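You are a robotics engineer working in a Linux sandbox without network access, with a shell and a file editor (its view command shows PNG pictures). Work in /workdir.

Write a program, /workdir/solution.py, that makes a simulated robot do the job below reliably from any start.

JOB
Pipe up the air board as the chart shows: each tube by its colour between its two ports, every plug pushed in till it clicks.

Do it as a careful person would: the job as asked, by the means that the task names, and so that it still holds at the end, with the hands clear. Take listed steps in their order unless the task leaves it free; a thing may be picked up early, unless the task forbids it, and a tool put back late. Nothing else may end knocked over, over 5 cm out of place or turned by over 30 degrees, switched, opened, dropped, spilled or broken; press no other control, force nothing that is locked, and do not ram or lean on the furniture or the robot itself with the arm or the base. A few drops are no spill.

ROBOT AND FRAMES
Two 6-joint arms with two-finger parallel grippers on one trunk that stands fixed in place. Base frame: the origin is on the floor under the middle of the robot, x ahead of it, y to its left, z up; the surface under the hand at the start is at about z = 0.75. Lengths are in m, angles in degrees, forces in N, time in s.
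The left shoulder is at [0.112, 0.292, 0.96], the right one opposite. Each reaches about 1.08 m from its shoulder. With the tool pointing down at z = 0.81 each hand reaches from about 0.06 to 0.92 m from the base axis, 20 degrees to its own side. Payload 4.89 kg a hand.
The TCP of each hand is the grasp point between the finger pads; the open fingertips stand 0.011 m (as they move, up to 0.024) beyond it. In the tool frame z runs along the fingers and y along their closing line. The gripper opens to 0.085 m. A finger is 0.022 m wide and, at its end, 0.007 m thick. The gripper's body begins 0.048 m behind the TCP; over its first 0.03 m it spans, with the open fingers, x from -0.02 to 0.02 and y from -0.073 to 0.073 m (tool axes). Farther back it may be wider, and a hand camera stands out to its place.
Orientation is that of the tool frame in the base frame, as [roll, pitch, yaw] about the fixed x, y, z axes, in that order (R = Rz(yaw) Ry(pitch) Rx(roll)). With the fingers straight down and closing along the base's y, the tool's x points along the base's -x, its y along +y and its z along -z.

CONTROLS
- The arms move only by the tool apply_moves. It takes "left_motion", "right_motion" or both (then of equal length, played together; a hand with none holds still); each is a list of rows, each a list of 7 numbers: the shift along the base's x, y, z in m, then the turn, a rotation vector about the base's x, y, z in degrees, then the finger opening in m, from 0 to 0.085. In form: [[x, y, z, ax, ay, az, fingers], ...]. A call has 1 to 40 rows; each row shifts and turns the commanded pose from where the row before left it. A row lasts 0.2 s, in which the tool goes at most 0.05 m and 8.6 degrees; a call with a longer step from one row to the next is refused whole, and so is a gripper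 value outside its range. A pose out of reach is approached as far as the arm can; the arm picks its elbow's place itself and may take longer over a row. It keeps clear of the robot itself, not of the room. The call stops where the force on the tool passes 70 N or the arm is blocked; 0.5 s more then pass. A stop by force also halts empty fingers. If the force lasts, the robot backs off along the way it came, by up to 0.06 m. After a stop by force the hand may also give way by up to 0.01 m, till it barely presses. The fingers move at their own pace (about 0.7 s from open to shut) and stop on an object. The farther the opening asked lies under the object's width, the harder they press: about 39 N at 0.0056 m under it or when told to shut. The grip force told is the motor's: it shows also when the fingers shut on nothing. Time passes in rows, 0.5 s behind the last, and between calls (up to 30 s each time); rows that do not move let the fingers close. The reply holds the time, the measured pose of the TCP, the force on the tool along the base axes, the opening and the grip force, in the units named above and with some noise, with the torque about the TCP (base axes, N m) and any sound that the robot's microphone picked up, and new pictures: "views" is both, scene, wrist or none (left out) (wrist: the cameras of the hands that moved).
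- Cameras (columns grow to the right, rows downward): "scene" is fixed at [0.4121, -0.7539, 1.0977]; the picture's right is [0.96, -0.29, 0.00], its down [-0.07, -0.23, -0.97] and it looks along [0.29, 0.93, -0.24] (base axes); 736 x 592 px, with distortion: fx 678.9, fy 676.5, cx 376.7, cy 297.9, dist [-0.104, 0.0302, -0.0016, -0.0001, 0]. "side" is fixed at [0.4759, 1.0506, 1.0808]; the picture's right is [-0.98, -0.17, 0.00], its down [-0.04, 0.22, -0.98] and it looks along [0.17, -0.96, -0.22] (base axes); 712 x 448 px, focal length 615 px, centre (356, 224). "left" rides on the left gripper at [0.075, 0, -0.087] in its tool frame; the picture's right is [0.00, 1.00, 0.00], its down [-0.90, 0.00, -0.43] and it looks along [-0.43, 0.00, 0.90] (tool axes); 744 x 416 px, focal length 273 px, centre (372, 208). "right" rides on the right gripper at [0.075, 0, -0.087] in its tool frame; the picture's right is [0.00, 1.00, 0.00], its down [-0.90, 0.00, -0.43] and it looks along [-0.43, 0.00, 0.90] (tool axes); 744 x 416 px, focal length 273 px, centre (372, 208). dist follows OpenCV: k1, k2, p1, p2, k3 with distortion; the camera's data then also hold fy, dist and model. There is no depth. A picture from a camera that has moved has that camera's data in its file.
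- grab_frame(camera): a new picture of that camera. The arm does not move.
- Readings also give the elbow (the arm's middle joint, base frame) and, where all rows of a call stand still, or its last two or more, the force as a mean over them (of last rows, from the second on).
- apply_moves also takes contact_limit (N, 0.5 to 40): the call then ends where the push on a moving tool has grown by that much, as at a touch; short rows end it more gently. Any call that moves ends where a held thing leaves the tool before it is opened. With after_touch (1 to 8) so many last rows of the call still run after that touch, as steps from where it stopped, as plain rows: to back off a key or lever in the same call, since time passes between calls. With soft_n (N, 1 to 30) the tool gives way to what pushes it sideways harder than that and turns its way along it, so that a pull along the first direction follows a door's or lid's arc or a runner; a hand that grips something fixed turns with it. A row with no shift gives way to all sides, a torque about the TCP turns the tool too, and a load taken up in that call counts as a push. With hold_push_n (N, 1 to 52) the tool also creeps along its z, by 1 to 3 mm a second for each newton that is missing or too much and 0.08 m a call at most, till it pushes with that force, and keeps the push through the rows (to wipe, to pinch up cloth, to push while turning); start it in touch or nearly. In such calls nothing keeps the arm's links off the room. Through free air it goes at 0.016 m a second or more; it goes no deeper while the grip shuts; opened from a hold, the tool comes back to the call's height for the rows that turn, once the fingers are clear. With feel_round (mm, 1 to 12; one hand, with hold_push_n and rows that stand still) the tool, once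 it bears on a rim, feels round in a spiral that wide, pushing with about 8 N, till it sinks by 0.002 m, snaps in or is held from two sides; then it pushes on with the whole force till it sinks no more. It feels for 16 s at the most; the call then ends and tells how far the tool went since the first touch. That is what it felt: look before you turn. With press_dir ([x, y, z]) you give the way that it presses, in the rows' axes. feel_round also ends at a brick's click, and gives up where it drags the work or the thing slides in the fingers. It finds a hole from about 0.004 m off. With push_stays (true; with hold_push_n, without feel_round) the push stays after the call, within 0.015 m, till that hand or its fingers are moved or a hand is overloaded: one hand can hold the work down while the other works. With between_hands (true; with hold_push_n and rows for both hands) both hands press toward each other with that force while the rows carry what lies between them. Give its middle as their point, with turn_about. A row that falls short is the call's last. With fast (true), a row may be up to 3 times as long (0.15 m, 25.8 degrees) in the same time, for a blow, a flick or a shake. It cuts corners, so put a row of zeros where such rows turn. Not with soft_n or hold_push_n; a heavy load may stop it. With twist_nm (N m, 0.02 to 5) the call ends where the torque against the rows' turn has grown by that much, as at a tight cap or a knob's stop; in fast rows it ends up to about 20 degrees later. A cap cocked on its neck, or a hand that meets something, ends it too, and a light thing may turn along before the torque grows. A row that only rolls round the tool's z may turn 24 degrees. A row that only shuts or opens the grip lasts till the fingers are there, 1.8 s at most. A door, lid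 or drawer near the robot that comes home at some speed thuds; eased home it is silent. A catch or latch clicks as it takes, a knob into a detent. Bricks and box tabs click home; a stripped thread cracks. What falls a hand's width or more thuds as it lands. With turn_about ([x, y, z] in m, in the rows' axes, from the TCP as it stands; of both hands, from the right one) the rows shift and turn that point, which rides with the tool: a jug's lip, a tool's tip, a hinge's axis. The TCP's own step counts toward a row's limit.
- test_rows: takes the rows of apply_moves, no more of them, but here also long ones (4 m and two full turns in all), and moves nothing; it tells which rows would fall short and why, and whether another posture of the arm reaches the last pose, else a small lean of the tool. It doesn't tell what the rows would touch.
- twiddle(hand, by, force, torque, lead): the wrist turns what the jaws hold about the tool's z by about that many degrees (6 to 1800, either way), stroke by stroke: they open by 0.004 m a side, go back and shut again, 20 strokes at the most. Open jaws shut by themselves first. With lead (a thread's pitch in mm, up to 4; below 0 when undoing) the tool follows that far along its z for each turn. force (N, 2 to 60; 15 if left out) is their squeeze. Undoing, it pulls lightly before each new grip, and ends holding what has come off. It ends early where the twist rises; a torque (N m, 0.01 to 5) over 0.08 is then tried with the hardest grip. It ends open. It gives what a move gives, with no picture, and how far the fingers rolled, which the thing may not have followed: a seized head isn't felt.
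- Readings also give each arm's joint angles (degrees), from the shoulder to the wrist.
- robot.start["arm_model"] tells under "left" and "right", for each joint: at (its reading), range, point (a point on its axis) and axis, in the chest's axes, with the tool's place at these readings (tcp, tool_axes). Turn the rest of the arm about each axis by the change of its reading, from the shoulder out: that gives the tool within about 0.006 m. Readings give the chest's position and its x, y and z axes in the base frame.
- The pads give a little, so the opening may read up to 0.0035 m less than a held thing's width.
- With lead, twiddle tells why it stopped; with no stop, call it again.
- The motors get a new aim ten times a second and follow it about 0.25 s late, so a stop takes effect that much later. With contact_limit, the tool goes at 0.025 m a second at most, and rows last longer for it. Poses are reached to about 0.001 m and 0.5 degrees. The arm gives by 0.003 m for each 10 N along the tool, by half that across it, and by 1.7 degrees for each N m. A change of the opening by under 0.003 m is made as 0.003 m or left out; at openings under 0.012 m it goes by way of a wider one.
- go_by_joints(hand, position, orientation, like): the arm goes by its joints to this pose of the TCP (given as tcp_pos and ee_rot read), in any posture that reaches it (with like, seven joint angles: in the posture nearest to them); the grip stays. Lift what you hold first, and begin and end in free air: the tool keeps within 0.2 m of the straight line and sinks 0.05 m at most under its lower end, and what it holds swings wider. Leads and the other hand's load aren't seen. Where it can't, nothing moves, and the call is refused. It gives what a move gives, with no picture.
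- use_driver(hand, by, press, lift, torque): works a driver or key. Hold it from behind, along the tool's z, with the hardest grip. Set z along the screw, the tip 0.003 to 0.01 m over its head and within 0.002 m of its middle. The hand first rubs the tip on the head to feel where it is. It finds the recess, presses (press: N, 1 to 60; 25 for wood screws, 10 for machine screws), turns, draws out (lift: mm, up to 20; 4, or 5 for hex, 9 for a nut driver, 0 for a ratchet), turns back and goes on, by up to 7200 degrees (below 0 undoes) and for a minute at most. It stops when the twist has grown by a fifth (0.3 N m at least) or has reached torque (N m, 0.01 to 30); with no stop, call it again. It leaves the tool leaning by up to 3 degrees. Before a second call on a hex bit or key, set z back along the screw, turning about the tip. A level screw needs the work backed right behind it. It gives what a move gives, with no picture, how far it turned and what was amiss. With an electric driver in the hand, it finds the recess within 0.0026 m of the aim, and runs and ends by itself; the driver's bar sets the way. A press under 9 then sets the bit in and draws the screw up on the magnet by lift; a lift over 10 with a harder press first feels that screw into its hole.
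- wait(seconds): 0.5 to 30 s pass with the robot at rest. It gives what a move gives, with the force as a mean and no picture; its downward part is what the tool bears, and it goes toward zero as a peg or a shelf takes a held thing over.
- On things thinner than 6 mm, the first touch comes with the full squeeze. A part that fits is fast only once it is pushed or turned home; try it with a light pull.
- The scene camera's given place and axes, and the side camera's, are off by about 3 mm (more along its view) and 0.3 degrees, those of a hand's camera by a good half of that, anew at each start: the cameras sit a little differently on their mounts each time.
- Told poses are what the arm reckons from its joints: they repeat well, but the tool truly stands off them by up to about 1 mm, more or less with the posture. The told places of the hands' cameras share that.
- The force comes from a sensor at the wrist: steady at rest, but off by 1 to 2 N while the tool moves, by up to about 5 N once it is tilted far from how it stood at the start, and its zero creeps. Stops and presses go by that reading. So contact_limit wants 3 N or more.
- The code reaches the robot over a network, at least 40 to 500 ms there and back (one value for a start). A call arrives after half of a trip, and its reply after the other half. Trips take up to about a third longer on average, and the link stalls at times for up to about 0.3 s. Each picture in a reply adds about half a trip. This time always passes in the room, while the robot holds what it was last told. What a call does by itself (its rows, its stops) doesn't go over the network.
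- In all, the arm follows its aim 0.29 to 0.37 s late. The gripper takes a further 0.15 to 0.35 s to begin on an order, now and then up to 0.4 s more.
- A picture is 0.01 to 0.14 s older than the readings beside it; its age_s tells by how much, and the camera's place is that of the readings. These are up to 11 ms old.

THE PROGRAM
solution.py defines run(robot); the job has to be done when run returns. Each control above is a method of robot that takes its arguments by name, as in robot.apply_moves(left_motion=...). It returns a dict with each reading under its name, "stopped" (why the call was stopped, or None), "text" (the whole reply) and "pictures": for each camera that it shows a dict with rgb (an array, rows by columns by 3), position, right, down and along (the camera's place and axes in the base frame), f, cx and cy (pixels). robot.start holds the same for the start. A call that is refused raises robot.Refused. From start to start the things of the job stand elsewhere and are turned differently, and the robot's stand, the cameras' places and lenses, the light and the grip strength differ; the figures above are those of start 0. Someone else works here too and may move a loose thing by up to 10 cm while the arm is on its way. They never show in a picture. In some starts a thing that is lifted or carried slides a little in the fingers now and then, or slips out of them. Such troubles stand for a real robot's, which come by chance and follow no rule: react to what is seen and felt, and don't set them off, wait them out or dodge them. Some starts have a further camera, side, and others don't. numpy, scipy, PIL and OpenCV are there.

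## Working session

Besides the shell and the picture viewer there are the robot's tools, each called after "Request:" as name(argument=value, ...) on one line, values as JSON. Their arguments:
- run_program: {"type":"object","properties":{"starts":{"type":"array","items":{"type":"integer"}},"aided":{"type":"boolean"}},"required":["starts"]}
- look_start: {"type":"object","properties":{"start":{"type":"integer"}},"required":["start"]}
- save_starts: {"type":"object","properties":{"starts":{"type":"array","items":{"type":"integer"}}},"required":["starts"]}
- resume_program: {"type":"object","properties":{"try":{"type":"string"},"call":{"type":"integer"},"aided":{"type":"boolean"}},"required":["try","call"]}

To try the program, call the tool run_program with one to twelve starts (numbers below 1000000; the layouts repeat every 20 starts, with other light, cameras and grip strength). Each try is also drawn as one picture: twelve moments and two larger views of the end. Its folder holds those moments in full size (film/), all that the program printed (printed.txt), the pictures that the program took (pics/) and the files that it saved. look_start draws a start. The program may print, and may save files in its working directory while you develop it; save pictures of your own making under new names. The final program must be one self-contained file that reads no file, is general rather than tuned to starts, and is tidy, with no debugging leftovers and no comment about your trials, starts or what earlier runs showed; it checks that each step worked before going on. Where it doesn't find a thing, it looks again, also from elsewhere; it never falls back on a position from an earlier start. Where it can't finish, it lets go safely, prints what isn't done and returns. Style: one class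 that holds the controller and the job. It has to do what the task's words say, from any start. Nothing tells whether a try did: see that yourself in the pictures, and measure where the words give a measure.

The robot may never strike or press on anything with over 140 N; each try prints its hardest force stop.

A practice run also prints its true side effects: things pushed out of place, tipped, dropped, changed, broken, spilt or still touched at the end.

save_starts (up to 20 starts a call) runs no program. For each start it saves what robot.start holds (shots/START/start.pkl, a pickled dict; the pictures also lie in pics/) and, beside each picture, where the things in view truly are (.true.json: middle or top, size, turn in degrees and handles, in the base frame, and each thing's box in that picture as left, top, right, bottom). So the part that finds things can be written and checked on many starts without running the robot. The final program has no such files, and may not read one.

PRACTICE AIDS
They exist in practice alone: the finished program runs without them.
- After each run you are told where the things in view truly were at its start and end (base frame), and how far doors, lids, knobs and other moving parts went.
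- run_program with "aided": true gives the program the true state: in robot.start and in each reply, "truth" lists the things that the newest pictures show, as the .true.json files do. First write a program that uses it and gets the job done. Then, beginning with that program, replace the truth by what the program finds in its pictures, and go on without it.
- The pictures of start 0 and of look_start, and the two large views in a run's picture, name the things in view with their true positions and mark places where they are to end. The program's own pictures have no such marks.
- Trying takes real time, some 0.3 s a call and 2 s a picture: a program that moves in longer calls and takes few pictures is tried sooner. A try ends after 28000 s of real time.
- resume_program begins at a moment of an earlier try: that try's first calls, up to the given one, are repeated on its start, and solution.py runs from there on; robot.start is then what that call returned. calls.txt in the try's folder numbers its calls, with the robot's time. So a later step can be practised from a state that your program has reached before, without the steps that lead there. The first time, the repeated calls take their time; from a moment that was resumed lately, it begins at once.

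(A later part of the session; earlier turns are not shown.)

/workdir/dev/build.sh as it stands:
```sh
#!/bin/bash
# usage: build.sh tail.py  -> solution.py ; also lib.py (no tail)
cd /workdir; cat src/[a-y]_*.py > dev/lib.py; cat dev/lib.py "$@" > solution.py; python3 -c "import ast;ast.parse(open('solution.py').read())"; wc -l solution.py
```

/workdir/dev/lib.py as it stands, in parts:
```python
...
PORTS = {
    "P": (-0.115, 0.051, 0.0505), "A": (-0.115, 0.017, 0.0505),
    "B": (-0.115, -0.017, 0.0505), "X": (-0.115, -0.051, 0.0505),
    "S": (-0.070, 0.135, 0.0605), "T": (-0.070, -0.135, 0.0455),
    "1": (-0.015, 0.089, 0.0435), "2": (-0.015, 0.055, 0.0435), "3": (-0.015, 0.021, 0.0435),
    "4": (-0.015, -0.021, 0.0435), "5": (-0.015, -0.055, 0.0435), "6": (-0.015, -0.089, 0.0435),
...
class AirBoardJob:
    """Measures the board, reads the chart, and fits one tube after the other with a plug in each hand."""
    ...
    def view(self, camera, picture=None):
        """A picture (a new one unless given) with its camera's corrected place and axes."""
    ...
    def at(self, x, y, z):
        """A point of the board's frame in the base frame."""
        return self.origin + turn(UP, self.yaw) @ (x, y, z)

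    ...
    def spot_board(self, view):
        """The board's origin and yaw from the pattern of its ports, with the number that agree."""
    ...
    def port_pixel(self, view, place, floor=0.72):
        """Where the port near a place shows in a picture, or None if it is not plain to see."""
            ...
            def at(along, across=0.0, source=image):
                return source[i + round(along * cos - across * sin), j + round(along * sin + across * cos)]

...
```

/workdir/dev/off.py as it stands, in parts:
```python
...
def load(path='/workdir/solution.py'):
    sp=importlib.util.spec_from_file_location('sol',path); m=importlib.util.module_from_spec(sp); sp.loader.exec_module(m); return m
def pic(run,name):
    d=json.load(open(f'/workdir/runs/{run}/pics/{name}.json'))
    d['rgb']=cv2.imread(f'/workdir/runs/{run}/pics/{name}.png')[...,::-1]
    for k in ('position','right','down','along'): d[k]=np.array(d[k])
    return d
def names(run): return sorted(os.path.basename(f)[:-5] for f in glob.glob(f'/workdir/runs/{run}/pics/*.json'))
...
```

Request:
run_program(starts=[54,56,57,58,59,60,61,62,63,64])

```text
start 54: the program ran to its end; ended at 912 s after 454 calls; force stops 0; side effects: none; picture: runs/024_start54/film.png
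truly, at the start (base frame, m): red air tube middle [0.675, 0.213, 0.763]; red tube plug middle [0.529, 0.213, 0.765], turned -90.0 degrees; red tube plug middle [0.821, 0.213, 0.765], turned -90.0 degrees; yellow air tube middle [0.675, -0.273, 0.763]; yellow tube plug middle [0.529, -0.273, 0.765], turned -90.0 degrees; yellow tube plug middle [0.821, -0.273, 0.765], turned -90.0 degrees; blue air tube middle [0.675, -0.193, 0.763]; blue tube plug middle [0.529, -0.193, 0.765], turned -90.0 degrees; blue tube plug middle [0.821, -0.193, 0.765], turned -90.0 degrees; blue air tube middle [0.675, 0.293, 0.763]; blue tube plug middle [0.529, 0.293, 0.765], turned -90.0 degrees; blue tube plug middle [0.821, 0.293, 0.765], turned -90.0 degrees; blue air tube middle [0.675, 0.333, 0.763]; blue tube plug middle [0.529, 0.333, 0.765], turned -90.0 degrees; blue tube plug middle [0.821, 0.333, 0.765], turned -90.0 degrees; black air tube middle [0.675, -0.233, 0.763]
truly, at the end (base frame, m): red air tube middle [0.583, 0.1, 0.897]; red tube plug middle [0.605, 0.145, 0.825], turned -153.0 degrees; red tube plug middle [0.56, 0.061, 0.815], turned 111.0 degrees; yellow air tube middle [0.585, -0.083, 0.889]; yellow tube plug middle [0.605, -0.125, 0.81], turned 20.0 degrees; yellow tube plug middle [0.56, -0.041, 0.815], turned 112.0 degrees; blue air tube middle [0.614, 0.046, 0.887]; blue tube plug middle [0.66, 0.065, 0.809], turned -85.0 degrees; blue tube plug middle [0.56, 0.027, 0.816], turned 116.0 degrees; blue air tube middle [0.708, 0.112, 0.892]; blue tube plug middle [0.76, 0.13, 0.825], turned -159.0 degrees; blue tube plug middle [0.66, 0.099, 0.809], turned 113.0 degrees; blue air tube middle [0.709, -0.04, 0.883]; blue tube plug middle [0.66, 0.03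, 0.809], turned -72.0 degrees; blue tube plug middle [0.76, -0.11, 0.825], turned -156.0 degrees; black air tube middle [0.614, -0.026, 0.887]
the plug did not click into port A
every tube is in

start 56: the program ran to its end; ended at 891 s after 408 calls; force stops 0; side effects: none; picture: runs/024_start56/film.png
truly, at the start (base frame, m): red air tube middle [0.625, 0.213, 0.763]; red tube plug middle [0.479, 0.213, 0.765], turned -90.0 degrees; red tube plug middle [0.771, 0.213, 0.765], turned -90.0 degrees; yellow air tube middle [0.625, -0.273, 0.763]; yellow tube plug middle [0.479, -0.273, 0.765], turned -90.0 degrees; yellow tube plug middle [0.771, -0.273, 0.765], turned -90.0 degrees; blue air tube middle [0.625, -0.193, 0.763]; blue tube plug middle [0.479, -0.193, 0.765], turned -90.0 degrees; blue tube plug middle [0.771, -0.193, 0.765], turned -90.0 degrees; blue air tube middle [0.625, 0.293, 0.763]; blue tube plug middle [0.479, 0.293, 0.765], turned -90.0 degrees; blue tube plug middle [0.771, 0.293, 0.765], turned -90.0 degrees; blue air tube middle [0.625, 0.333, 0.763]; blue tube plug middle [0.479, 0.333, 0.765], turned -90.0 degrees; blue tube plug middle [0.771, 0.333, 0.765], turned -90.0 degrees; black air tube middle [0.625, -0.233, 0.763]
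truly, at the end (base frame, m): red air tube middle [0.533, 0.1, 0.897]; red tube plug middle [0.555, 0.145, 0.825], turned -153.0 degrees; red tube plug middle [0.51, 0.061, 0.815], turned 110.0 degrees; yellow air tube middle [0.535, -0.083, 0.889]; yellow tube plug middle [0.555, -0.125, 0.81], turned 24.0 degrees; yellow tube plug middle [0.51, -0.041, 0.816], turned 111.0 degrees; blue air tube middle [0.661, -0.038, 0.883]; blue tube plug middle [0.71, -0.11, 0.825], turned 19.0 degrees; blue tube plug middle [0.611, 0.03, 0.809], turned 114.0 degrees; blue air tube middle [0.658, 0.111, 0.892]; blue tube plug middle [0.71, 0.13, 0.825], turned -156.0 degrees; blue tube plug middle [0.61, 0.099, 0.809], turned 112.0 degrees; blue air tube middle [0.563, 0.046, 0.887]; blue tube plug middle [0.51, 0.027, 0.816], turned -67.0 degrees; blue tube plug middle [0.61, 0.065, 0.809], turned 115.0 degrees; black air tube middle [0.563, -0.026, 0.887]
every tube is in

start 57: the program ran to its end; ended at 834 s after 407 calls; force stops 0; side effects: none; picture: runs/024_start57/film.png
truly, at the start (base frame, m): red air tube middle [0.625, 0.213, 0.763]; red tube plug middle [0.479, 0.213, 0.765], turned -90.0 degrees; red tube plug middle [0.771, 0.213, 0.765], turned -90.0 degrees; yellow air tube middle [0.625, -0.273, 0.763]; yellow tube plug middle [0.479, -0.273, 0.765], turned -90.0 degrees; yellow tube plug middle [0.771, -0.273, 0.765], turned -90.0 degrees; blue air tube middle [0.625, -0.193, 0.763]; blue tube plug middle [0.479, -0.193, 0.765], turned -90.0 degrees; blue tube plug middle [0.771, -0.193, 0.765], turned -90.0 degrees; blue air tube middle [0.625, 0.293, 0.763]; blue tube plug middle [0.479, 0.293, 0.765], turned -90.0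 degrees; blue tube plug middle [0.771, 0.293, 0.765], turned -90.0 degrees; blue air tube middle [0.625, 0.333, 0.763]; blue tube plug middle [0.479, 0.333, 0.765], turned -90.0 degrees; blue tube plug middle [0.771, 0.333, 0.765], turned -90.0 degrees; black air tube middle [0.625, -0.233, 0.763]
truly, at the end (base frame, m): red air tube middle [0.533, 0.1, 0.897]; red tube plug middle [0.555, 0.145, 0.825], turned -152.0 degrees; red tube plug middle [0.51, 0.061, 0.815], turned 111.0 degrees; yellow air tube middle [0.534, -0.083, 0.889]; yellow tube plug middle [0.555, -0.125, 0.81], turned 23.0 degrees; yellow tube plug middle [0.51, -0.041, 0.815], turned 111.0 degrees; blue air tube middle [0.658, 0.111, 0.892]; blue tube plug middle [0.61, 0.099, 0.809], turned -68.0 degrees; blue tube plug middle [0.71, 0.13, 0.825], turned 23.0 degrees; blue air tube middle [0.563, 0.046, 0.887]; blue tube plug middle [0.51, 0.027, 0.816], turned -68.0 degrees; blue tube plug middle [0.61, 0.065, 0.808], turned 115.0 degrees; blue air tube middle [0.661, -0.038, 0.883]; blue tube plug middle [0.611, 0.031, 0.809], turned -70.0 degrees; blue tube plug middle [0.71, -0.109, 0.825], turned -157.0 degrees; black air tube middle [0.668, 0.034, 0.887]
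every tube is in

start 58: the program ran to its end; ended at 942 s after 400 calls; force stops 0; side effects: none; picture: runs/024_start58/film.png
truly, at the start (base frame, m): red air tube middle [0.625, 0.213, 0.763]; red tube plug middle [0.479, 0.213, 0.765], turned -90.0 degrees; red tube plug middle [0.771, 0.213, 0.765], turned -90.0 degrees; yellow air tube middle [0.625, -0.273, 0.763]; yellow tube plug middle [0.479, -0.273, 0.765], turned -90.0 degrees; yellow tube plug middle [0.771, -0.273, 0.765], turned -90.0 degrees; blue air tube middle [0.625, -0.193, 0.763]; blue tube plug middle [0.479, -0.193, 0.765], turned -90.0 degrees; blue tube plug middle [0.771, -0.193, 0.765], turned -90.0 degrees; blue air tube middle [0.625, 0.293, 0.763]; blue tube plug middle [0.479, 0.293, 0.765], turned -90.0 degrees; blue tube plug middle [0.771, 0.293, 0.765], turned -90.0 degrees; blue air tube middle [0.625, 0.333, 0.763]; blue tube plug middle [0.479, 0.333, 0.765], turned -90.0 degrees; blue tube plug middle [0.771, 0.333, 0.765], turned -90.0 degrees; black air tube middle [0.625, -0.233, 0.763]
truly, at the end (base frame, m): red air tube middle [0.533, 0.1, 0.897]; red tube plug middle [0.555, 0.145, 0.825], turned -153.0 degrees; red tube plug middle [0.51, 0.061, 0.815], turned 111.0 degrees; yellow air tube middle [0.535, -0.083, 0.889]; yellow tube plug middle [0.555, -0.125, 0.81], turned 23.0 degrees; yellow tube plug middle [0.51, -0.041, 0.816], turned 111.0 degrees; blue air tube middle [0.563, 0.046, 0.887]; blue tube plug middle [0.61, 0.065, 0.808], turned -68.0 degrees; blue tube plug middle [0.51, 0.027, 0.816], turned 114.0 degrees; blue air tube middle [0.658, 0.111, 0.892]; blue tube plug middle [0.71, 0.13, 0.825], turned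 -158.0 degrees; blue tube plug middle [0.61, 0.099, 0.809], turned 113.0 degrees; blue air tube middle [0.659, -0.039, 0.883]; blue tube plug middle [0.61, 0.03, 0.809], turned -70.0 degrees; blue tube plug middle [0.71, -0.11, 0.825], turned -157.0 degrees; black air tube middle [0.667, 0.034, 0.887]
every tube is in

start 59: the program ran to its end; ended at 887 s after 403 calls; force stops 0; side effects: none; picture: runs/024_start59/film.png
truly, at the start (base frame, m): red air tube middle [0.625, 0.213, 0.763]; red tube plug middle [0.479, 0.213, 0.765], turned -90.0 degrees; red tube plug middle [0.771, 0.213, 0.765], turned -90.0 degrees; yellow air tube middle [0.625, -0.273, 0.763]; yellow tube plug middle [0.479, -0.273, 0.765], turned -90.0 degrees; yellow tube plug middle [0.771, -0.273, 0.765], turned -90.0 degrees; blue air tube middle [0.625, -0.193, 0.763]; blue tube plug middle [0.479, -0.193, 0.765], turned -90.0 degrees; blue tube plug middle [0.771, -0.193, 0.765], turned -90.0 degrees; blue air tube middle [0.625, 0.293, 0.763]; blue tube plug middle [0.479, 0.293, 0.765], turned -90.0 degrees; blue tube plug middle [0.771, 0.293, 0.765], turned -90.0 degrees; blue air tube middle [0.625, 0.333, 0.763]; blue tube plug middle [0.479, 0.333, 0.765], turned -90.0 degrees; blue tube plug middle [0.771, 0.333, 0.765], turned -90.0 degrees; black air tube middle [0.625, -0.233, 0.763]
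truly, at the end (base frame, m): red air tube middle [0.533, 0.1, 0.897]; red tube plug middle [0.555, 0.145, 0.825], turned -153.0 degrees; red tube plug middle [0.51, 0.061, 0.815], turned 110.0 degrees; yellow air tube middle [0.534, -0.083, 0.889]; yellow tube plug middle [0.555, -0.125, 0.81], turned 23.0 degrees; yellow tube plug middle [0.51, -0.041, 0.816], turned 112.0 degrees; blue air tube middle [0.563, 0.046, 0.887]; blue tube plug middle [0.61, 0.065, 0.808], turned -71.0 degrees; blue tube plug middle [0.51, 0.027, 0.816], turned 116.0 degrees; blue air tube middle [0.658, 0.111, 0.892]; blue tube plug middle [0.711, 0.13, 0.825], turned -161.0 degrees; blue tube plug middle [0.61, 0.099, 0.809], turned 114.0 degrees; blue air tube middle [0.656, -0.042, 0.883]; blue tube plug middle [0.611, 0.031, 0.809], turned -68.0 degrees; blue tube plug middle [0.71, -0.109, 0.825], turned -158.0 degrees; black air tube middle [0.563, -0.026, 0.887]
every tube is in

start 60: the program ran to its end; ended at 23 s after 7 calls; force stops 0; side effects: none; picture: runs/024_start60/film.png
truly, at the start (base frame, m): red air tube middle [0.725, 0.313, 0.763]; red tube plug middle [0.579, 0.313, 0.765], turned -90.0 degrees; red tube plug middle [0.871, 0.313, 0.765], turned -90.0 degrees; yellow air tube middle [0.725, -0.173, 0.763]; yellow tube plug middle [0.579, -0.173, 0.765], turned -90.0 degrees; yellow tube plug middle [0.871, -0.173, 0.765], turned -90.0 degrees; blue air tube middle [0.725, -0.093, 0.763]; blue tube plug middle [0.579, -0.093, 0.765], turned -90.0 degrees; blue tube plug middle [0.871, -0.093, 0.765], turned -90.0 degrees; blue air tube middle [0.725, 0.393, 0.763]; blue tube plug middle [0.579, 0.393, 0.765], turned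 -90.0 degrees; blue tube plug middle [0.871, 0.393, 0.765], turned -90.0 degrees; blue air tube middle [0.725, 0.433, 0.763]; blue tube plug middle [0.579, 0.433, 0.765], turned -90.0 degrees; blue tube plug middle [0.871, 0.433, 0.765], turned -90.0 degrees; black air tube middle [0.725, -0.133, 0.763]
truly, at the end (base frame, m): red air tube middle [0.725, 0.313, 0.763]; red tube plug middle [0.579, 0.313, 0.765], turned -90.0 degrees; red tube plug middle [0.871, 0.313, 0.765], turned -90.0 degrees; yellow air tube middle [0.725, -0.173, 0.763]; yellow tube plug middle [0.579, -0.173, 0.765], turned -90.0 degrees; yellow tube plug middle [0.871, -0.173, 0.765], turned -90.0 degrees; blue air tube middle [0.725, -0.093, 0.763]; blue tube plug middle [0.579, -0.093, 0.765], turned -90.0 degrees; blue tube plug middle [0.871, -0.093, 0.765], turned -90.0 degrees; blue air tube middle [0.725, 0.393, 0.763]; blue tube plug middle [0.579, 0.393, 0.765], turned -90.0 degrees; blue tube plug middle [0.871, 0.393, 0.765], turned -90.0 degrees; blue air tube middle [0.725, 0.433, 0.763]; blue tube plug middle [0.579, 0.433, 0.765], turned -90.0 degrees; blue tube plug middle [0.871, 0.433, 0.765], turned -90.0 degrees; black air tube middle [0.725, -0.133, 0.763]
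the right hand fell short of its aim
not done: any of the tubes

start 61: the program ran to its end; ended at 898 s after 416 calls; force stops 0; side effects: none; picture: runs/024_start61/film.png
truly, at the start (base frame, m): red air tube middle [0.625, 0.213, 0.763]; red tube plug middle [0.479, 0.213, 0.765], turned -90.0 degrees; red tube plug middle [0.77, 0.213, 0.765], turned -90.0 degrees; yellow air tube middle [0.625, -0.273, 0.763]; yellow tube plug middle [0.48, -0.273, 0.765], turned -90.0 degrees; yellow tube plug middle [0.771, -0.273, 0.765], turned -90.0 degrees; blue air tube middle [0.625, -0.193, 0.763]; blue tube plug middle [0.48, -0.193, 0.765], turned -90.0 degrees; blue tube plug middle [0.771, -0.193, 0.765], turned -90.0 degrees; blue air tube middle [0.625, 0.293, 0.763]; blue tube plug middle [0.479, 0.293, 0.765], turned -90.0 degrees; blue tube plug middle [0.77, 0.293, 0.765], turned -90.0 degrees; blue air tube middle [0.625, 0.333, 0.763]; blue tube plug middle [0.479, 0.333, 0.765], turned -90.0 degrees; blue tube plug middle [0.77, 0.333, 0.765], turned -90.0 degrees; black air tube middle [0.625, -0.233, 0.763]
truly, at the end (base frame, m): red air tube middle [0.532, 0.1, 0.897]; red tube plug middle [0.555, 0.145, 0.826], turned -154.0 degrees; red tube plug middle [0.51, 0.061, 0.815], turned 110.0 degrees; yellow air tube middle [0.534, -0.083, 0.889]; yellow tube plug middle [0.555, -0.125, 0.81], turned 23.0 degrees; yellow tube plug middle [0.51, -0.041, 0.816], turned 112.0 degrees; blue air tube middle [0.658, 0.112, 0.892]; blue tube plug middle [0.61, 0.099, 0.809], turned -72.0 degrees; blue tube plug middle [0.71, 0.13, 0.825], turned 25.0 degrees; blue air tube middle [0.661, -0.039, 0.883]; blue tube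 plug middle [0.61, 0.031, 0.809], turned -70.0 degrees; blue tube plug middle [0.71, -0.109, 0.825], turned -156.0 degrees; blue air tube middle [0.563, 0.046, 0.887]; blue tube plug middle [0.51, 0.027, 0.816], turned -67.0 degrees; blue tube plug middle [0.61, 0.065, 0.809], turned 113.0 degrees; black air tube middle [0.563, -0.026, 0.887]
every tube is in

start 62: the program ran to its end; ended at 1013 s after 462 calls; force stops 0; side effects: none; picture: runs/024_start62/film.png
truly, at the start (base frame, m): red air tube middle [0.625, 0.163, 0.763]; red tube plug middle [0.479, 0.163, 0.765], turned -90.0 degrees; red tube plug middle [0.771, 0.163, 0.765], turned -90.0 degrees; yellow air tube middle [0.625, -0.323, 0.763]; yellow tube plug middle [0.479, -0.323, 0.765], turned -90.0 degrees; yellow tube plug middle [0.771, -0.323, 0.765], turned -90.0 degrees; blue air tube middle [0.625, -0.243, 0.763]; blue tube plug middle [0.479, -0.243, 0.765], turned -90.0 degrees; blue tube plug middle [0.771, -0.243, 0.765], turned -90.0 degrees; blue air tube middle [0.625, 0.243, 0.763]; blue tube plug middle [0.479, 0.243, 0.765], turned -90.0 degrees; blue tube plug middle [0.771, 0.243, 0.765], turned -90.0 degrees; blue air tube middle [0.625, 0.283, 0.763]; blue tube plug middle [0.479, 0.283, 0.765], turned -90.0 degrees; blue tube plug middle [0.771, 0.283, 0.765], turned -90.0 degrees; black air tube middle [0.625, -0.283, 0.763]
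truly, at the end (base frame, m): red air tube middle [0.533, 0.05, 0.897]; red tube plug middle [0.555, 0.095, 0.826], turned -153.0 degrees; red tube plug middle [0.51, 0.011, 0.815], turned 110.0 degrees; yellow air tube middle [0.535, -0.133, 0.889]; yellow tube plug middle [0.555, -0.175, 0.81], turned 22.0 degrees; yellow tube plug middle [0.51, -0.091, 0.816], turned 112.0 degrees; blue air tube middle [0.66, -0.09, 0.883]; blue tube plug middle [0.71, -0.16, 0.825], turned -7.0 degrees; blue tube plug middle [0.61, -0.019, 0.809], turned 125.0 degrees; blue air tube middle [0.658, 0.061, 0.892]; blue tube plug middle [0.71, 0.08, 0.825], turned -158.0 degrees; blue tube plug middle [0.61, 0.049, 0.809], turned 112.0 degrees; blue air tube middle [0.563, -0.004, 0.887]; blue tube plug middle [0.51, -0.023, 0.816], turned -67.0 degrees; blue tube plug middle [0.61, 0.015, 0.808], turned 116.0 degrees; black air tube middle [0.667, -0.016, 0.887]
the plug did not click into port 3
every tube is in

start 63: the program ran to its end; ended at 909 s after 414 calls; force stops 0; side effects: none; picture: runs/024_start63/film.png
truly, at the start (base frame, m): red air tube middle [0.675, 0.263, 0.763]; red tube plug middle [0.529, 0.263, 0.765], turned -90.0 degrees; red tube plug middle [0.82, 0.263, 0.765], turned -90.0 degrees; yellow air tube middle [0.675, -0.223, 0.763]; yellow tube plug middle [0.53, -0.223, 0.765], turned -90.0 degrees; yellow tube plug middle [0.821, -0.223, 0.765], turned -90.0 degrees; blue air tube middle [0.675, -0.143, 0.763]; blue tube plug middle [0.53, -0.143, 0.765], turned -90.0 degrees; blue tube plug middle [0.821, -0.143, 0.765], turned -90.0 degrees; blue air tube middle [0.675, 0.343, 0.763]; blue tube plug middle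 [0.529, 0.343, 0.765], turned -90.0 degrees; blue tube plug middle [0.82, 0.343, 0.765], turned -90.0 degrees; blue air tube middle [0.675, 0.383, 0.763]; blue tube plug middle [0.529, 0.383, 0.765], turned -90.0 degrees; blue tube plug middle [0.82, 0.383, 0.765], turned -90.0 degrees; black air tube middle [0.675, -0.183, 0.763]
truly, at the end (base frame, m): red air tube middle [0.583, 0.15, 0.897]; red tube plug middle [0.605, 0.195, 0.825], turned -153.0 degrees; red tube plug middle [0.56, 0.111, 0.815], turned 109.0 degrees; yellow air tube middle [0.585, -0.033, 0.889]; yellow tube plug middle [0.606, -0.075, 0.81], turned 25.0 degrees; yellow tube plug middle [0.561, 0.009, 0.815], turned 110.0 degrees; blue air tube middle [0.613, 0.096, 0.887]; blue tube plug middle [0.661, 0.115, 0.808], turned -71.0 degrees; blue tube plug middle [0.56, 0.077, 0.815], turned 116.0 degrees; blue air tube middle [0.708, 0.162, 0.892]; blue tube plug middle [0.761, 0.18, 0.824], turned -159.0 degrees; blue tube plug middle [0.66, 0.149, 0.809], turned 113.0 degrees; blue air tube middle [0.711, 0.012, 0.883]; blue tube plug middle [0.661, 0.081, 0.809], turned -67.0 degrees; blue tube plug middle [0.76, -0.059, 0.825], turned -158.0 degrees; black air tube middle [0.614, 0.025, 0.887]
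every tube is in

start 64: the program ran to its end; ended at 887 s after 418 calls; force stops 0; side effects: none; picture: runs/024_start64/film.png
truly, at the start (base frame, m): red air tube middle [0.625, 0.213, 0.763]; red tube plug middle [0.479, 0.213, 0.765], turned -90.0 degrees; red tube plug middle [0.771, 0.213, 0.765], turned -90.0 degrees; yellow air tube middle [0.625, -0.273, 0.763]; yellow tube plug middle [0.479, -0.273, 0.765], turned -90.0 degrees; yellow tube plug middle [0.771, -0.273, 0.765], turned -90.0 degrees; blue air tube middle [0.625, -0.193, 0.763]; blue tube plug middle [0.479, -0.193, 0.765], turned -90.0 degrees; blue tube plug middle [0.771, -0.193, 0.765], turned -90.0 degrees; blue air tube middle [0.625, 0.293, 0.763]; blue tube plug middle [0.479, 0.293, 0.765], turned -90.0 degrees; blue tube plug middle [0.771, 0.293, 0.765], turned -90.0 degrees; blue air tube middle [0.625, 0.333, 0.763]; blue tube plug middle [0.479, 0.333, 0.765], turned -90.0 degrees; blue tube plug middle [0.771, 0.333, 0.765], turned -90.0 degrees; black air tube middle [0.625, -0.233, 0.763]
truly, at the end (base frame, m): red air tube middle [0.533, 0.1, 0.897]; red tube plug middle [0.555, 0.145, 0.826], turned -157.0 degrees; red tube plug middle [0.51, 0.061, 0.815], turned 111.0 degrees; yellow air tube middle [0.534, -0.083, 0.889]; yellow tube plug middle [0.555, -0.125, 0.81], turned 22.0 degrees; yellow tube plug middle [0.51, -0.041, 0.816], turned 110.0 degrees; blue air tube middle [0.563, 0.046, 0.887]; blue tube plug middle [0.61, 0.065, 0.809], turned -73.0 degrees; blue tube plug middle [0.51, 0.027, 0.815], turned 116.0 degrees; blue air tube middle [0.658, 0.112, 0.892]; blue tube plug middle [0.71, 0.13, 0.825], turned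 -159.0 degrees; blue tube plug middle [0.61, 0.099, 0.809], turned 113.0 degrees; blue air tube middle [0.656, -0.04, 0.882]; blue tube plug middle [0.61, 0.031, 0.809], turned -68.0 degrees; blue tube plug middle [0.71, -0.11, 0.825], turned -158.0 degrees; black air tube middle [0.563, -0.025, 0.888]
every tube is in
```

```bash
cd /workdir; cat runs/024_start60/calls.txt; cat runs/024_start60/printed.txt; ls runs/024_start60 runs/024_start60/pics
```

```text
1 2.9 s apply_moves
2 6.4 s apply_moves
3 9.2 s apply_moves
4 12.6 s apply_moves
5 16.9 s apply_moves
6 19.7 s apply_moves
7 22.6 s apply_moves
the right hand fell short of its aim
not done: any of the tubes
runs/024_start60:
calls.txt
film
film.png
pics
printed.txt
solution.py

runs/024_start60/pics:
000_left.json
000_left.png
000_right.json
000_right.png
000_scene.json
000_scene.png
000_side.json
000_side.png
001_left.json
001_left.png
001_right.json
001_right.png
002_left.json
002_left.png
002_right.json
002_right.png
004_left.json
004_left.png
004_right.json
004_right.png
005_left.json
005_left.png
005_right.json
005_right.png
007_left.json
007_left.png
007_right.json
007_right.png
008_left.json
008_left.png
008_right.json
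008_right.png
010_left.json
010_left.png
010_right.json
010_right.png
```

View /workdir/runs/024_start60/film.png

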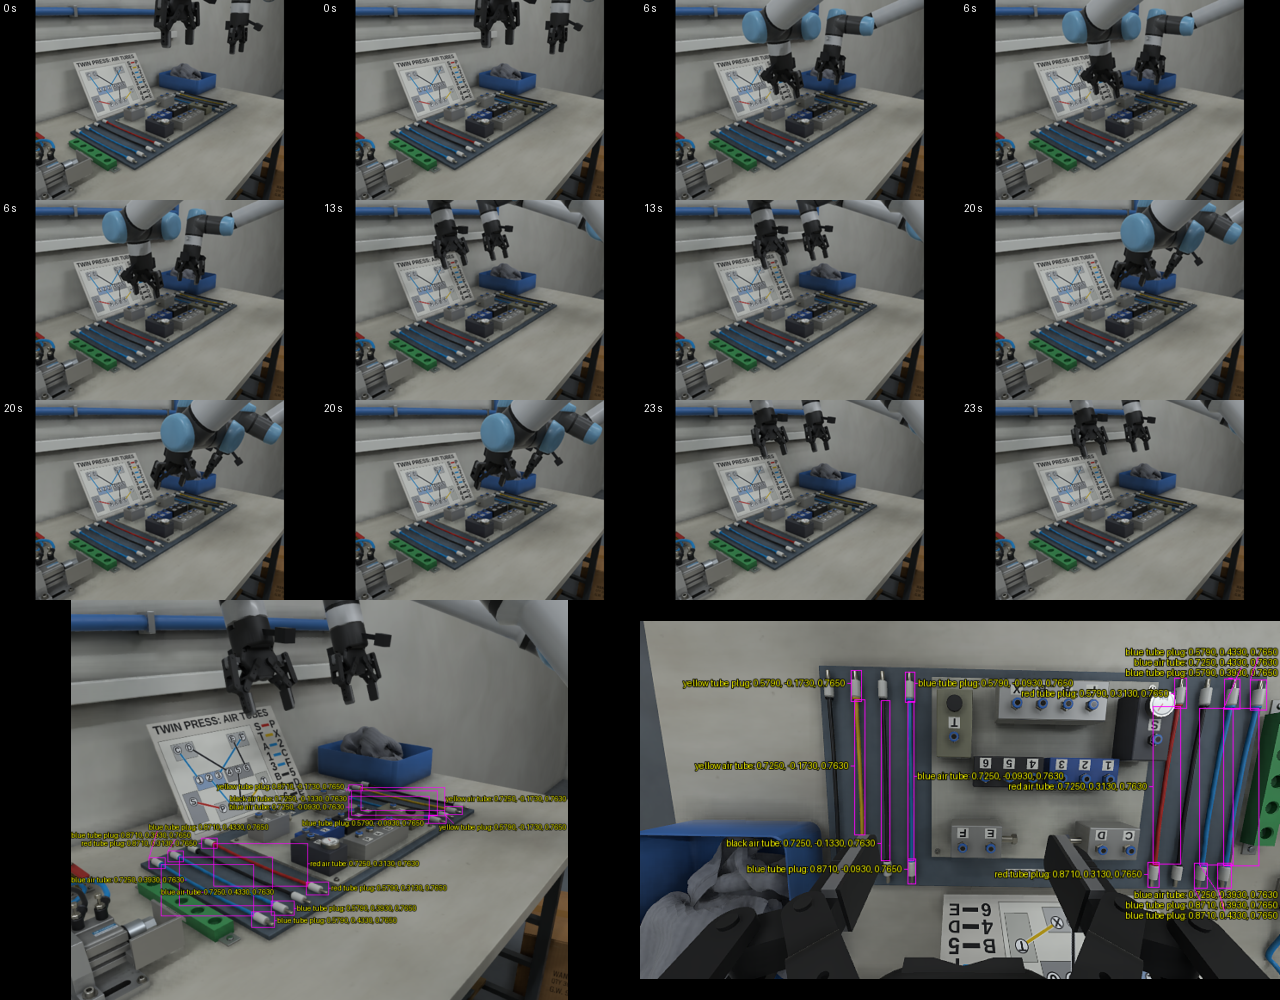

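```bash
cd /workdir && cat dev/off.py; cat dev/mont.py; cat runs/024_start60/pics/001_left.json
```

```text
import sys,json,glob,os,importlib.util,numpy as np,cv2
np.set_printoptions(precision=1,suppress=True,linewidth=170)
def load(path='/workdir/solution.py'):
    sp=importlib.util.spec_from_file_location('sol',path); m=importlib.util.module_from_spec(sp); sp.loader.exec_module(m); return m
def pic(run,name):
    d=json.load(open(f'/workdir/runs/{run}/pics/{name}.json'))
    d['rgb']=cv2.imread(f'/workdir/runs/{run}/pics/{name}.png')[...,::-1]
    for k in ('position','right','down','along'): d[k]=np.array(d[k])
    return d
def names(run): return sorted(os.path.basename(f)[:-5] for f in glob.glob(f'/workdir/runs/{run}/pics/*.json'))
def job(S,run):
    j=S.AirBoardJob.__new__(S.AirBoardJob)
    j.mount={h:np.zeros(6) for h in S.HANDS}; j.now={f'{h}_gripper_width':.04 for h in S.HANDS}; j.held={}
    ns=[n for n in names(run) if n[4:] in S.HANDS]
    vs=[j.view(n[4:],pic(run,n)) for n in ns[:12]]
    c,j.origin,j.yaw=max((j.spot_board(v) for v in vs[:4]),key=lambda r:r[0])
    j.ports={n:j.at(*p) for n,p in S.PORTS.items()}
    ok=j.measure_board([v for v,n in zip(vs,ns) if int(n[:3])>0][:6])
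    return j
import sys,cv2,numpy as np
def mont(files,out,cols=2,scale=1.0,crop=None):
    ims=[]
    for f in files:
        im=cv2.imread(f) if isinstance(f,str) else f
        if crop: im=im[crop[1]:crop[3],crop[0]:crop[2]]
        im=cv2.resize(im,None,fx=scale,fy=scale,interpolation=cv2.INTER_CUBIC if scale>1 else cv2.INTER_AREA)
        if isinstance(f,str): cv2.putText(im,f.split('/')[-1][:-4],(3,14),0,.5,(0,0,255),1)
        ims.append(im)
    H=max(i.shape[0] for i in ims);W=max(i.shape[1] for i in ims)
    rows=(len(ims)+cols-1)//cols
    o=np.zeros((H*rows,W*cols,3),np.uint8)
    for k,i in enumerate(ims): o[k//cols*H:k//cols*H+i.shape[0],k%cols*W:k%cols*W+i.shape[1]]=i
    cv2.imwrite(out,o)
if __name__=='__main__':
    a=sys.argv[1:]
    crop=None
    if a[0].startswith('c='): crop=[int(x) for x in a[0][2:].split(',')]; a=a[1:]
    mont(a[2:],'/workdir/v/a.png',int(a[0]),float(a[1]),crop)
{"position": [0.7072, 0.2436, 1.0669], "right": [0.001, 1.0, -0.0025], "down": [0.9955, -0.0007, 0.0947], "along": [0.0947, -0.0025, -0.9955], "f": 273.1, "cx": 372.0, "cy": 208.0, "age_s": 0.043}
```

```bash
cd /workdir && cat > /tmp/t60.py <<'E'
import sys; sys.path.insert(0,'/workdir/dev')
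from off import *
S=load()
run=sys.argv[1]
j=S.AirBoardJob.__new__(S.AirBoardJob)
j.mount={h:np.zeros(6) for h in S.HANDS}; j.now={f'{h}_gripper_width':.085 for h in S.HANDS}; j.held={}
ns=[n for n in names(run) if n[4:] in S.HANDS][:14]
vs=[j.view(n[4:],pic(run,n)) for n in ns]
for n,v in zip(ns[:4],vs[:4]):
    c,o,y=j.spot_board(v); print(n,round(c,2),None if o is None else o*1000,y)
c,j.origin,j.yaw=max((j.spot_board(v) for v in vs[:2]),key=lambda r:r[0])
j.ports={n:j.at(*p) for n,p in S.PORTS.items()}
for n,v in zip(ns,vs):
    px={k:j.port_pixel(v,p) for k,p in j.ports.items()}
    print(n,''.join(k for k in px if px[k] is not None))
E
python3 /tmp/t60.py 024_start60; cd runs/024_start60/pics; python3 /workdir/dev/mont.py 2 0.7 000_left.png 000_right.png 001_left.png 001_right.png 002_left.png 002_right.png 004_left.png 004_right.png
```

```text
000_left 5.88 [727.9 107.8 758.5] 0.0
000_right 10.63 [728.3 114.7 758.5] 0.0
001_left 15.93 [727.6 108.3 758.5] 0.0
001_right 15.65 [726.  112.9 758.5] 0.0
000_left 
000_right PABXS23
001_left C
001_right PABXST123456CDEF
002_left 
002_right T23456EF
004_left 
004_right PABXT
005_left C
005_right PABXST123456CDEF
007_left 
007_right BXT23456EF
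008_left 
008_right PABXT
```

View /workdir/v/a.png

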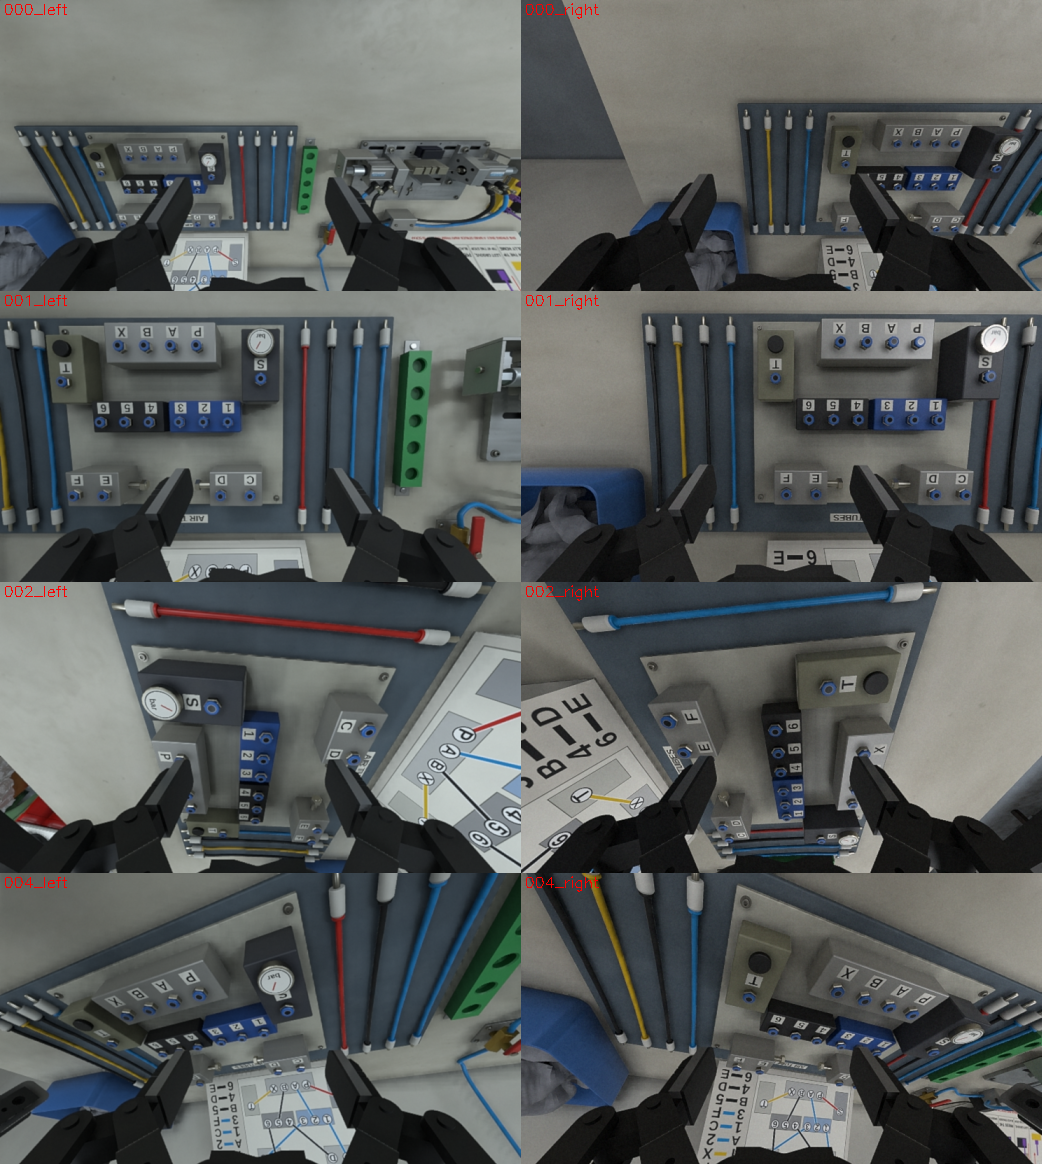

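```bash
cd /workdir && cat dev/dbg.py dev/e7.py dev/sn.py dev/mkres.py dev/pv.py; grep -n "# dev" src/*.py
```

```text
import pickle, copy, time as _time
def plain(v):
    if isinstance(v, tuple): return tuple(plain(x) for x in v)
    if isinstance(v, dict): return {k: plain(x) for k, x in v.items()}
    if isinstance(v, list): return [plain(x) for x in v]
    return v
def state(job): return copy.deepcopy({k: plain(v) for k, v in vars(job).items() if not callable(v) and k not in ('robot', 'now', 'sounds')})
class Spy:
    """dev only: logs calls and keeps truth"""
    def __init__(s, robot): s._r=robot; s.start=robot.start; s.Refused=robot.Refused; s.log=[]; s.states=[]; s.job=None; s.truth=robot.start.get('truth'); s.t=robot.start.get('time',0); s.notes=open('notes.txt','w')
    def __getattr__(s, n):
        f=getattr(s._r,n)
        def g(**kw):
            s.states.append(state(s.job) if s.job else None)
            r=f(**kw)
            if 'truth' in r: s.truth=r['truth']
            s.t=r.get('time',s.t)
            q={k:v for k,v in r.items() if k!='text'}
            if q.get('pictures'): q['pictures']={c:dict(p,rgb=cv2.imencode('.png',np.asarray(p['rgb']))[1]) for c,p in q['pictures'].items()}
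            s.log.append((n,kw,q))
            if r.get('heard') and 'snap' not in str(r['heard']): s.note('HEARD',r['heard'])
            if r.get('stopped') and 'contact_limit' not in kw: s.note('STOPPED',r['stopped'])
            return r
        return g
    def note(s,*a): print(len(s.log),round(s.t),*a,file=s.notes,flush=True)
    def save(s, job=None):
        pickle.dump(dict(log=s.log, states=s.states, job=state(job) if job else None), open('log.pkl','wb'))
def plugs_truth(spy, colour):
    return [t for t in spy.truth or [] if t['name']==colour+' tube plug']
np.set_printoptions(precision=2, suppress=True, linewidth=200)
def run(robot):
    spy=Spy(robot); J=AirBoardJob(spy); spy.job=J; J.note=spy.note
    try: J.work()
    finally:
        spy.note('END'); J.view('scene'); spy.save(J)
"""short summary of notes.txt"""
import sys,re,numpy as np
for d in sys.argv[1:]:
    L=[l.split() for l in open(d+'/notes.txt')]; T=open(d+'/notes.txt').read().split('\n')
    pr=sum(w[2]=='probe' for w in L); pu=sum(w[2]=='push' for w in L); sn=sum(w[-1]=='snap' for w in L)

    print(d.split('/')[-1],'t',L[-1][1],'tubes',sum(w[2]=='==' for w in L),'probes',pr,'pushes',pu,'snaps',sn)
    run=0
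    for w,t in zip(L,T):
        if w[2]=='probe': run+=1
        elif w[2]=='push':
            if run>2: print('    ',w[0],w[1],'probes',run)
            run=0
        if w[2] in('TROUBLE','HEARD','STOPPED','END','NOTE'): print('    ',t[:150])
"""mkres.py RUN CALL body.py -> solution.py that revives the job as it was after CALL and runs body(J, spy)"""
import sys,pickle,base64,subprocess
L=pickle.load(open(f'/workdir/runs/{sys.argv[1]}/log.pkl','rb')); st=L['states'][int(sys.argv[2])]
open('/tmp/tail.py','w').write(open(sys.argv[3]).read()+f'''
def run(robot):
    import base64
    spy=Spy(robot); J=AirBoardJob(spy); spy.job=J; J.note=lambda *a:(spy.note(*a),print(*a))
    vars(J).update(pickle.loads(base64.b64decode({base64.b64encode(pickle.dumps(st))!r})))
    J.held={{h:Plug(*p) for h,p in J.held.items()}}; J.seated={{n:Seat(s[0],s[1],Plug(*s[2])) for n,s in J.seated.items()}} if isinstance(J.seated,dict) else {{}}
    try: body(J,spy)
    except Trouble as t: print('TROUBLE',t)
    finally: spy.save(J)
''')
subprocess.run(['/workdir/dev/build.sh','dev/dbg.py','/tmp/tail.py'])
"""pv.py run scale cols call[:cam]... -> montage of logged pictures; with no calls lists them in a range a-b"""
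from rl import *
d='../runs/'+sys.argv[1]; J,log=loadrun(d)
if '-' in sys.argv[2]:
    a,b=map(int,sys.argv[2].split('-'))
    for k in range(a,b+1):
        n,kw,r=log[k-1]; K=revive(J.states[k-1]); s=f"{k} {n[:5]} {r.get('time')}"
        for h in HANDS:
            if h+'_motion' in kw: s+=f" {h[0]}{len(kw[h+'_motion'])} {np.round(J.on_board(np.array(r[h+'_tcp_pos']))*1000).astype(int)} w{r[h+'_gripper_width']*1000:.1f} F{np.linalg.norm(r[h+'_wrist_force']):.0f}"
        print(s,*(r.get('pictures') or {}),r.get('heard') or '',(r.get('stopped') or '')[:60])
else:
    ims=[]
    for a in sys.argv[4:]:
        k,_,c=a.partition(':'); P=log[int(k)-1][2]['pictures']
        for cam in ([{'l':'left','r':'right'}[c]] if c else P):
            im=cv2.imdecode(P[cam]['rgb'],1)[:,:,::-1].copy(); cv2.putText(im,f'{k}{cam[0]}',(5,30),0,1,(0,0,255),2); ims.append(im)
    mont(ims,'../v/a.png',int(sys.argv[3]),float(sys.argv[2]))
src/c_board.py:63:        self.last_match = match[i, j]  # dev
src/c_chart.py:46:            if lines[-1][0] > 0.15: self.note("tint", a + b, (lambda t: t - t.mean())(np.median(line, 0) - paper))  # dev
src/c_chart.py:47:        self.note("lines", [(round(float(c), 2), n, a + b) for c, n, a, b in sorted(lines, reverse=True)[:10]])  # dev
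src/e_take.py:51:            self.note("cand", colour, self.on_board(plug.middle) * 1000, round(score, 2), round(match, 2))  # dev
src/e_take.py:107:        self.note("pick", hand, self.on_board(plug.middle) * 1000, round((plug.middle - place) @ axes[:, 2] * 1000, 1), bool(reply["stopped"]))  # dev
src/e_take.py:172:            self.note("NOTE wide", plug and self.on_board(plug.middle) * 1000, plug and plug.nose)  # dev
src/f_connect.py:45:                self.note("probe", name, hand, (spot - port)[:2] * 1000, (tip - port) * 1000)  # dev
src/f_connect.py:66:            self.note("NOTE straighten", name, miss * 1000)  # dev
src/f_connect.py:76:            self.note("push", force, (self.tip(hand) - self.ports[name]) * 1000, np.round(reply[f"{hand}_wrist_force"]), reply.get("heard"))  # dev
src/g_job.py:44:        self.note("inspect", *[f"{n}{'*' * (n in self.seated)}:" + "/".join((self.port_pixel(v, p), f"{self.last_match:.2f}")[1] for v in views.values()) for n, p in self.ports.items()])  # dev
src/g_job.py:53:            self.note("TROUBLE", "open", name)  # dev
src/g_job.py:63:        self.note("==", colour, ends)  # dev
src/g_job.py:90:                self.note("TROUBLE", trouble)  # dev
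```

```bash
cd /workdir && dev/build.sh dev/dbg.py dev/e7.py; wc -l solution.py
```

```text
1080 solution.py
1080 solution.py
```

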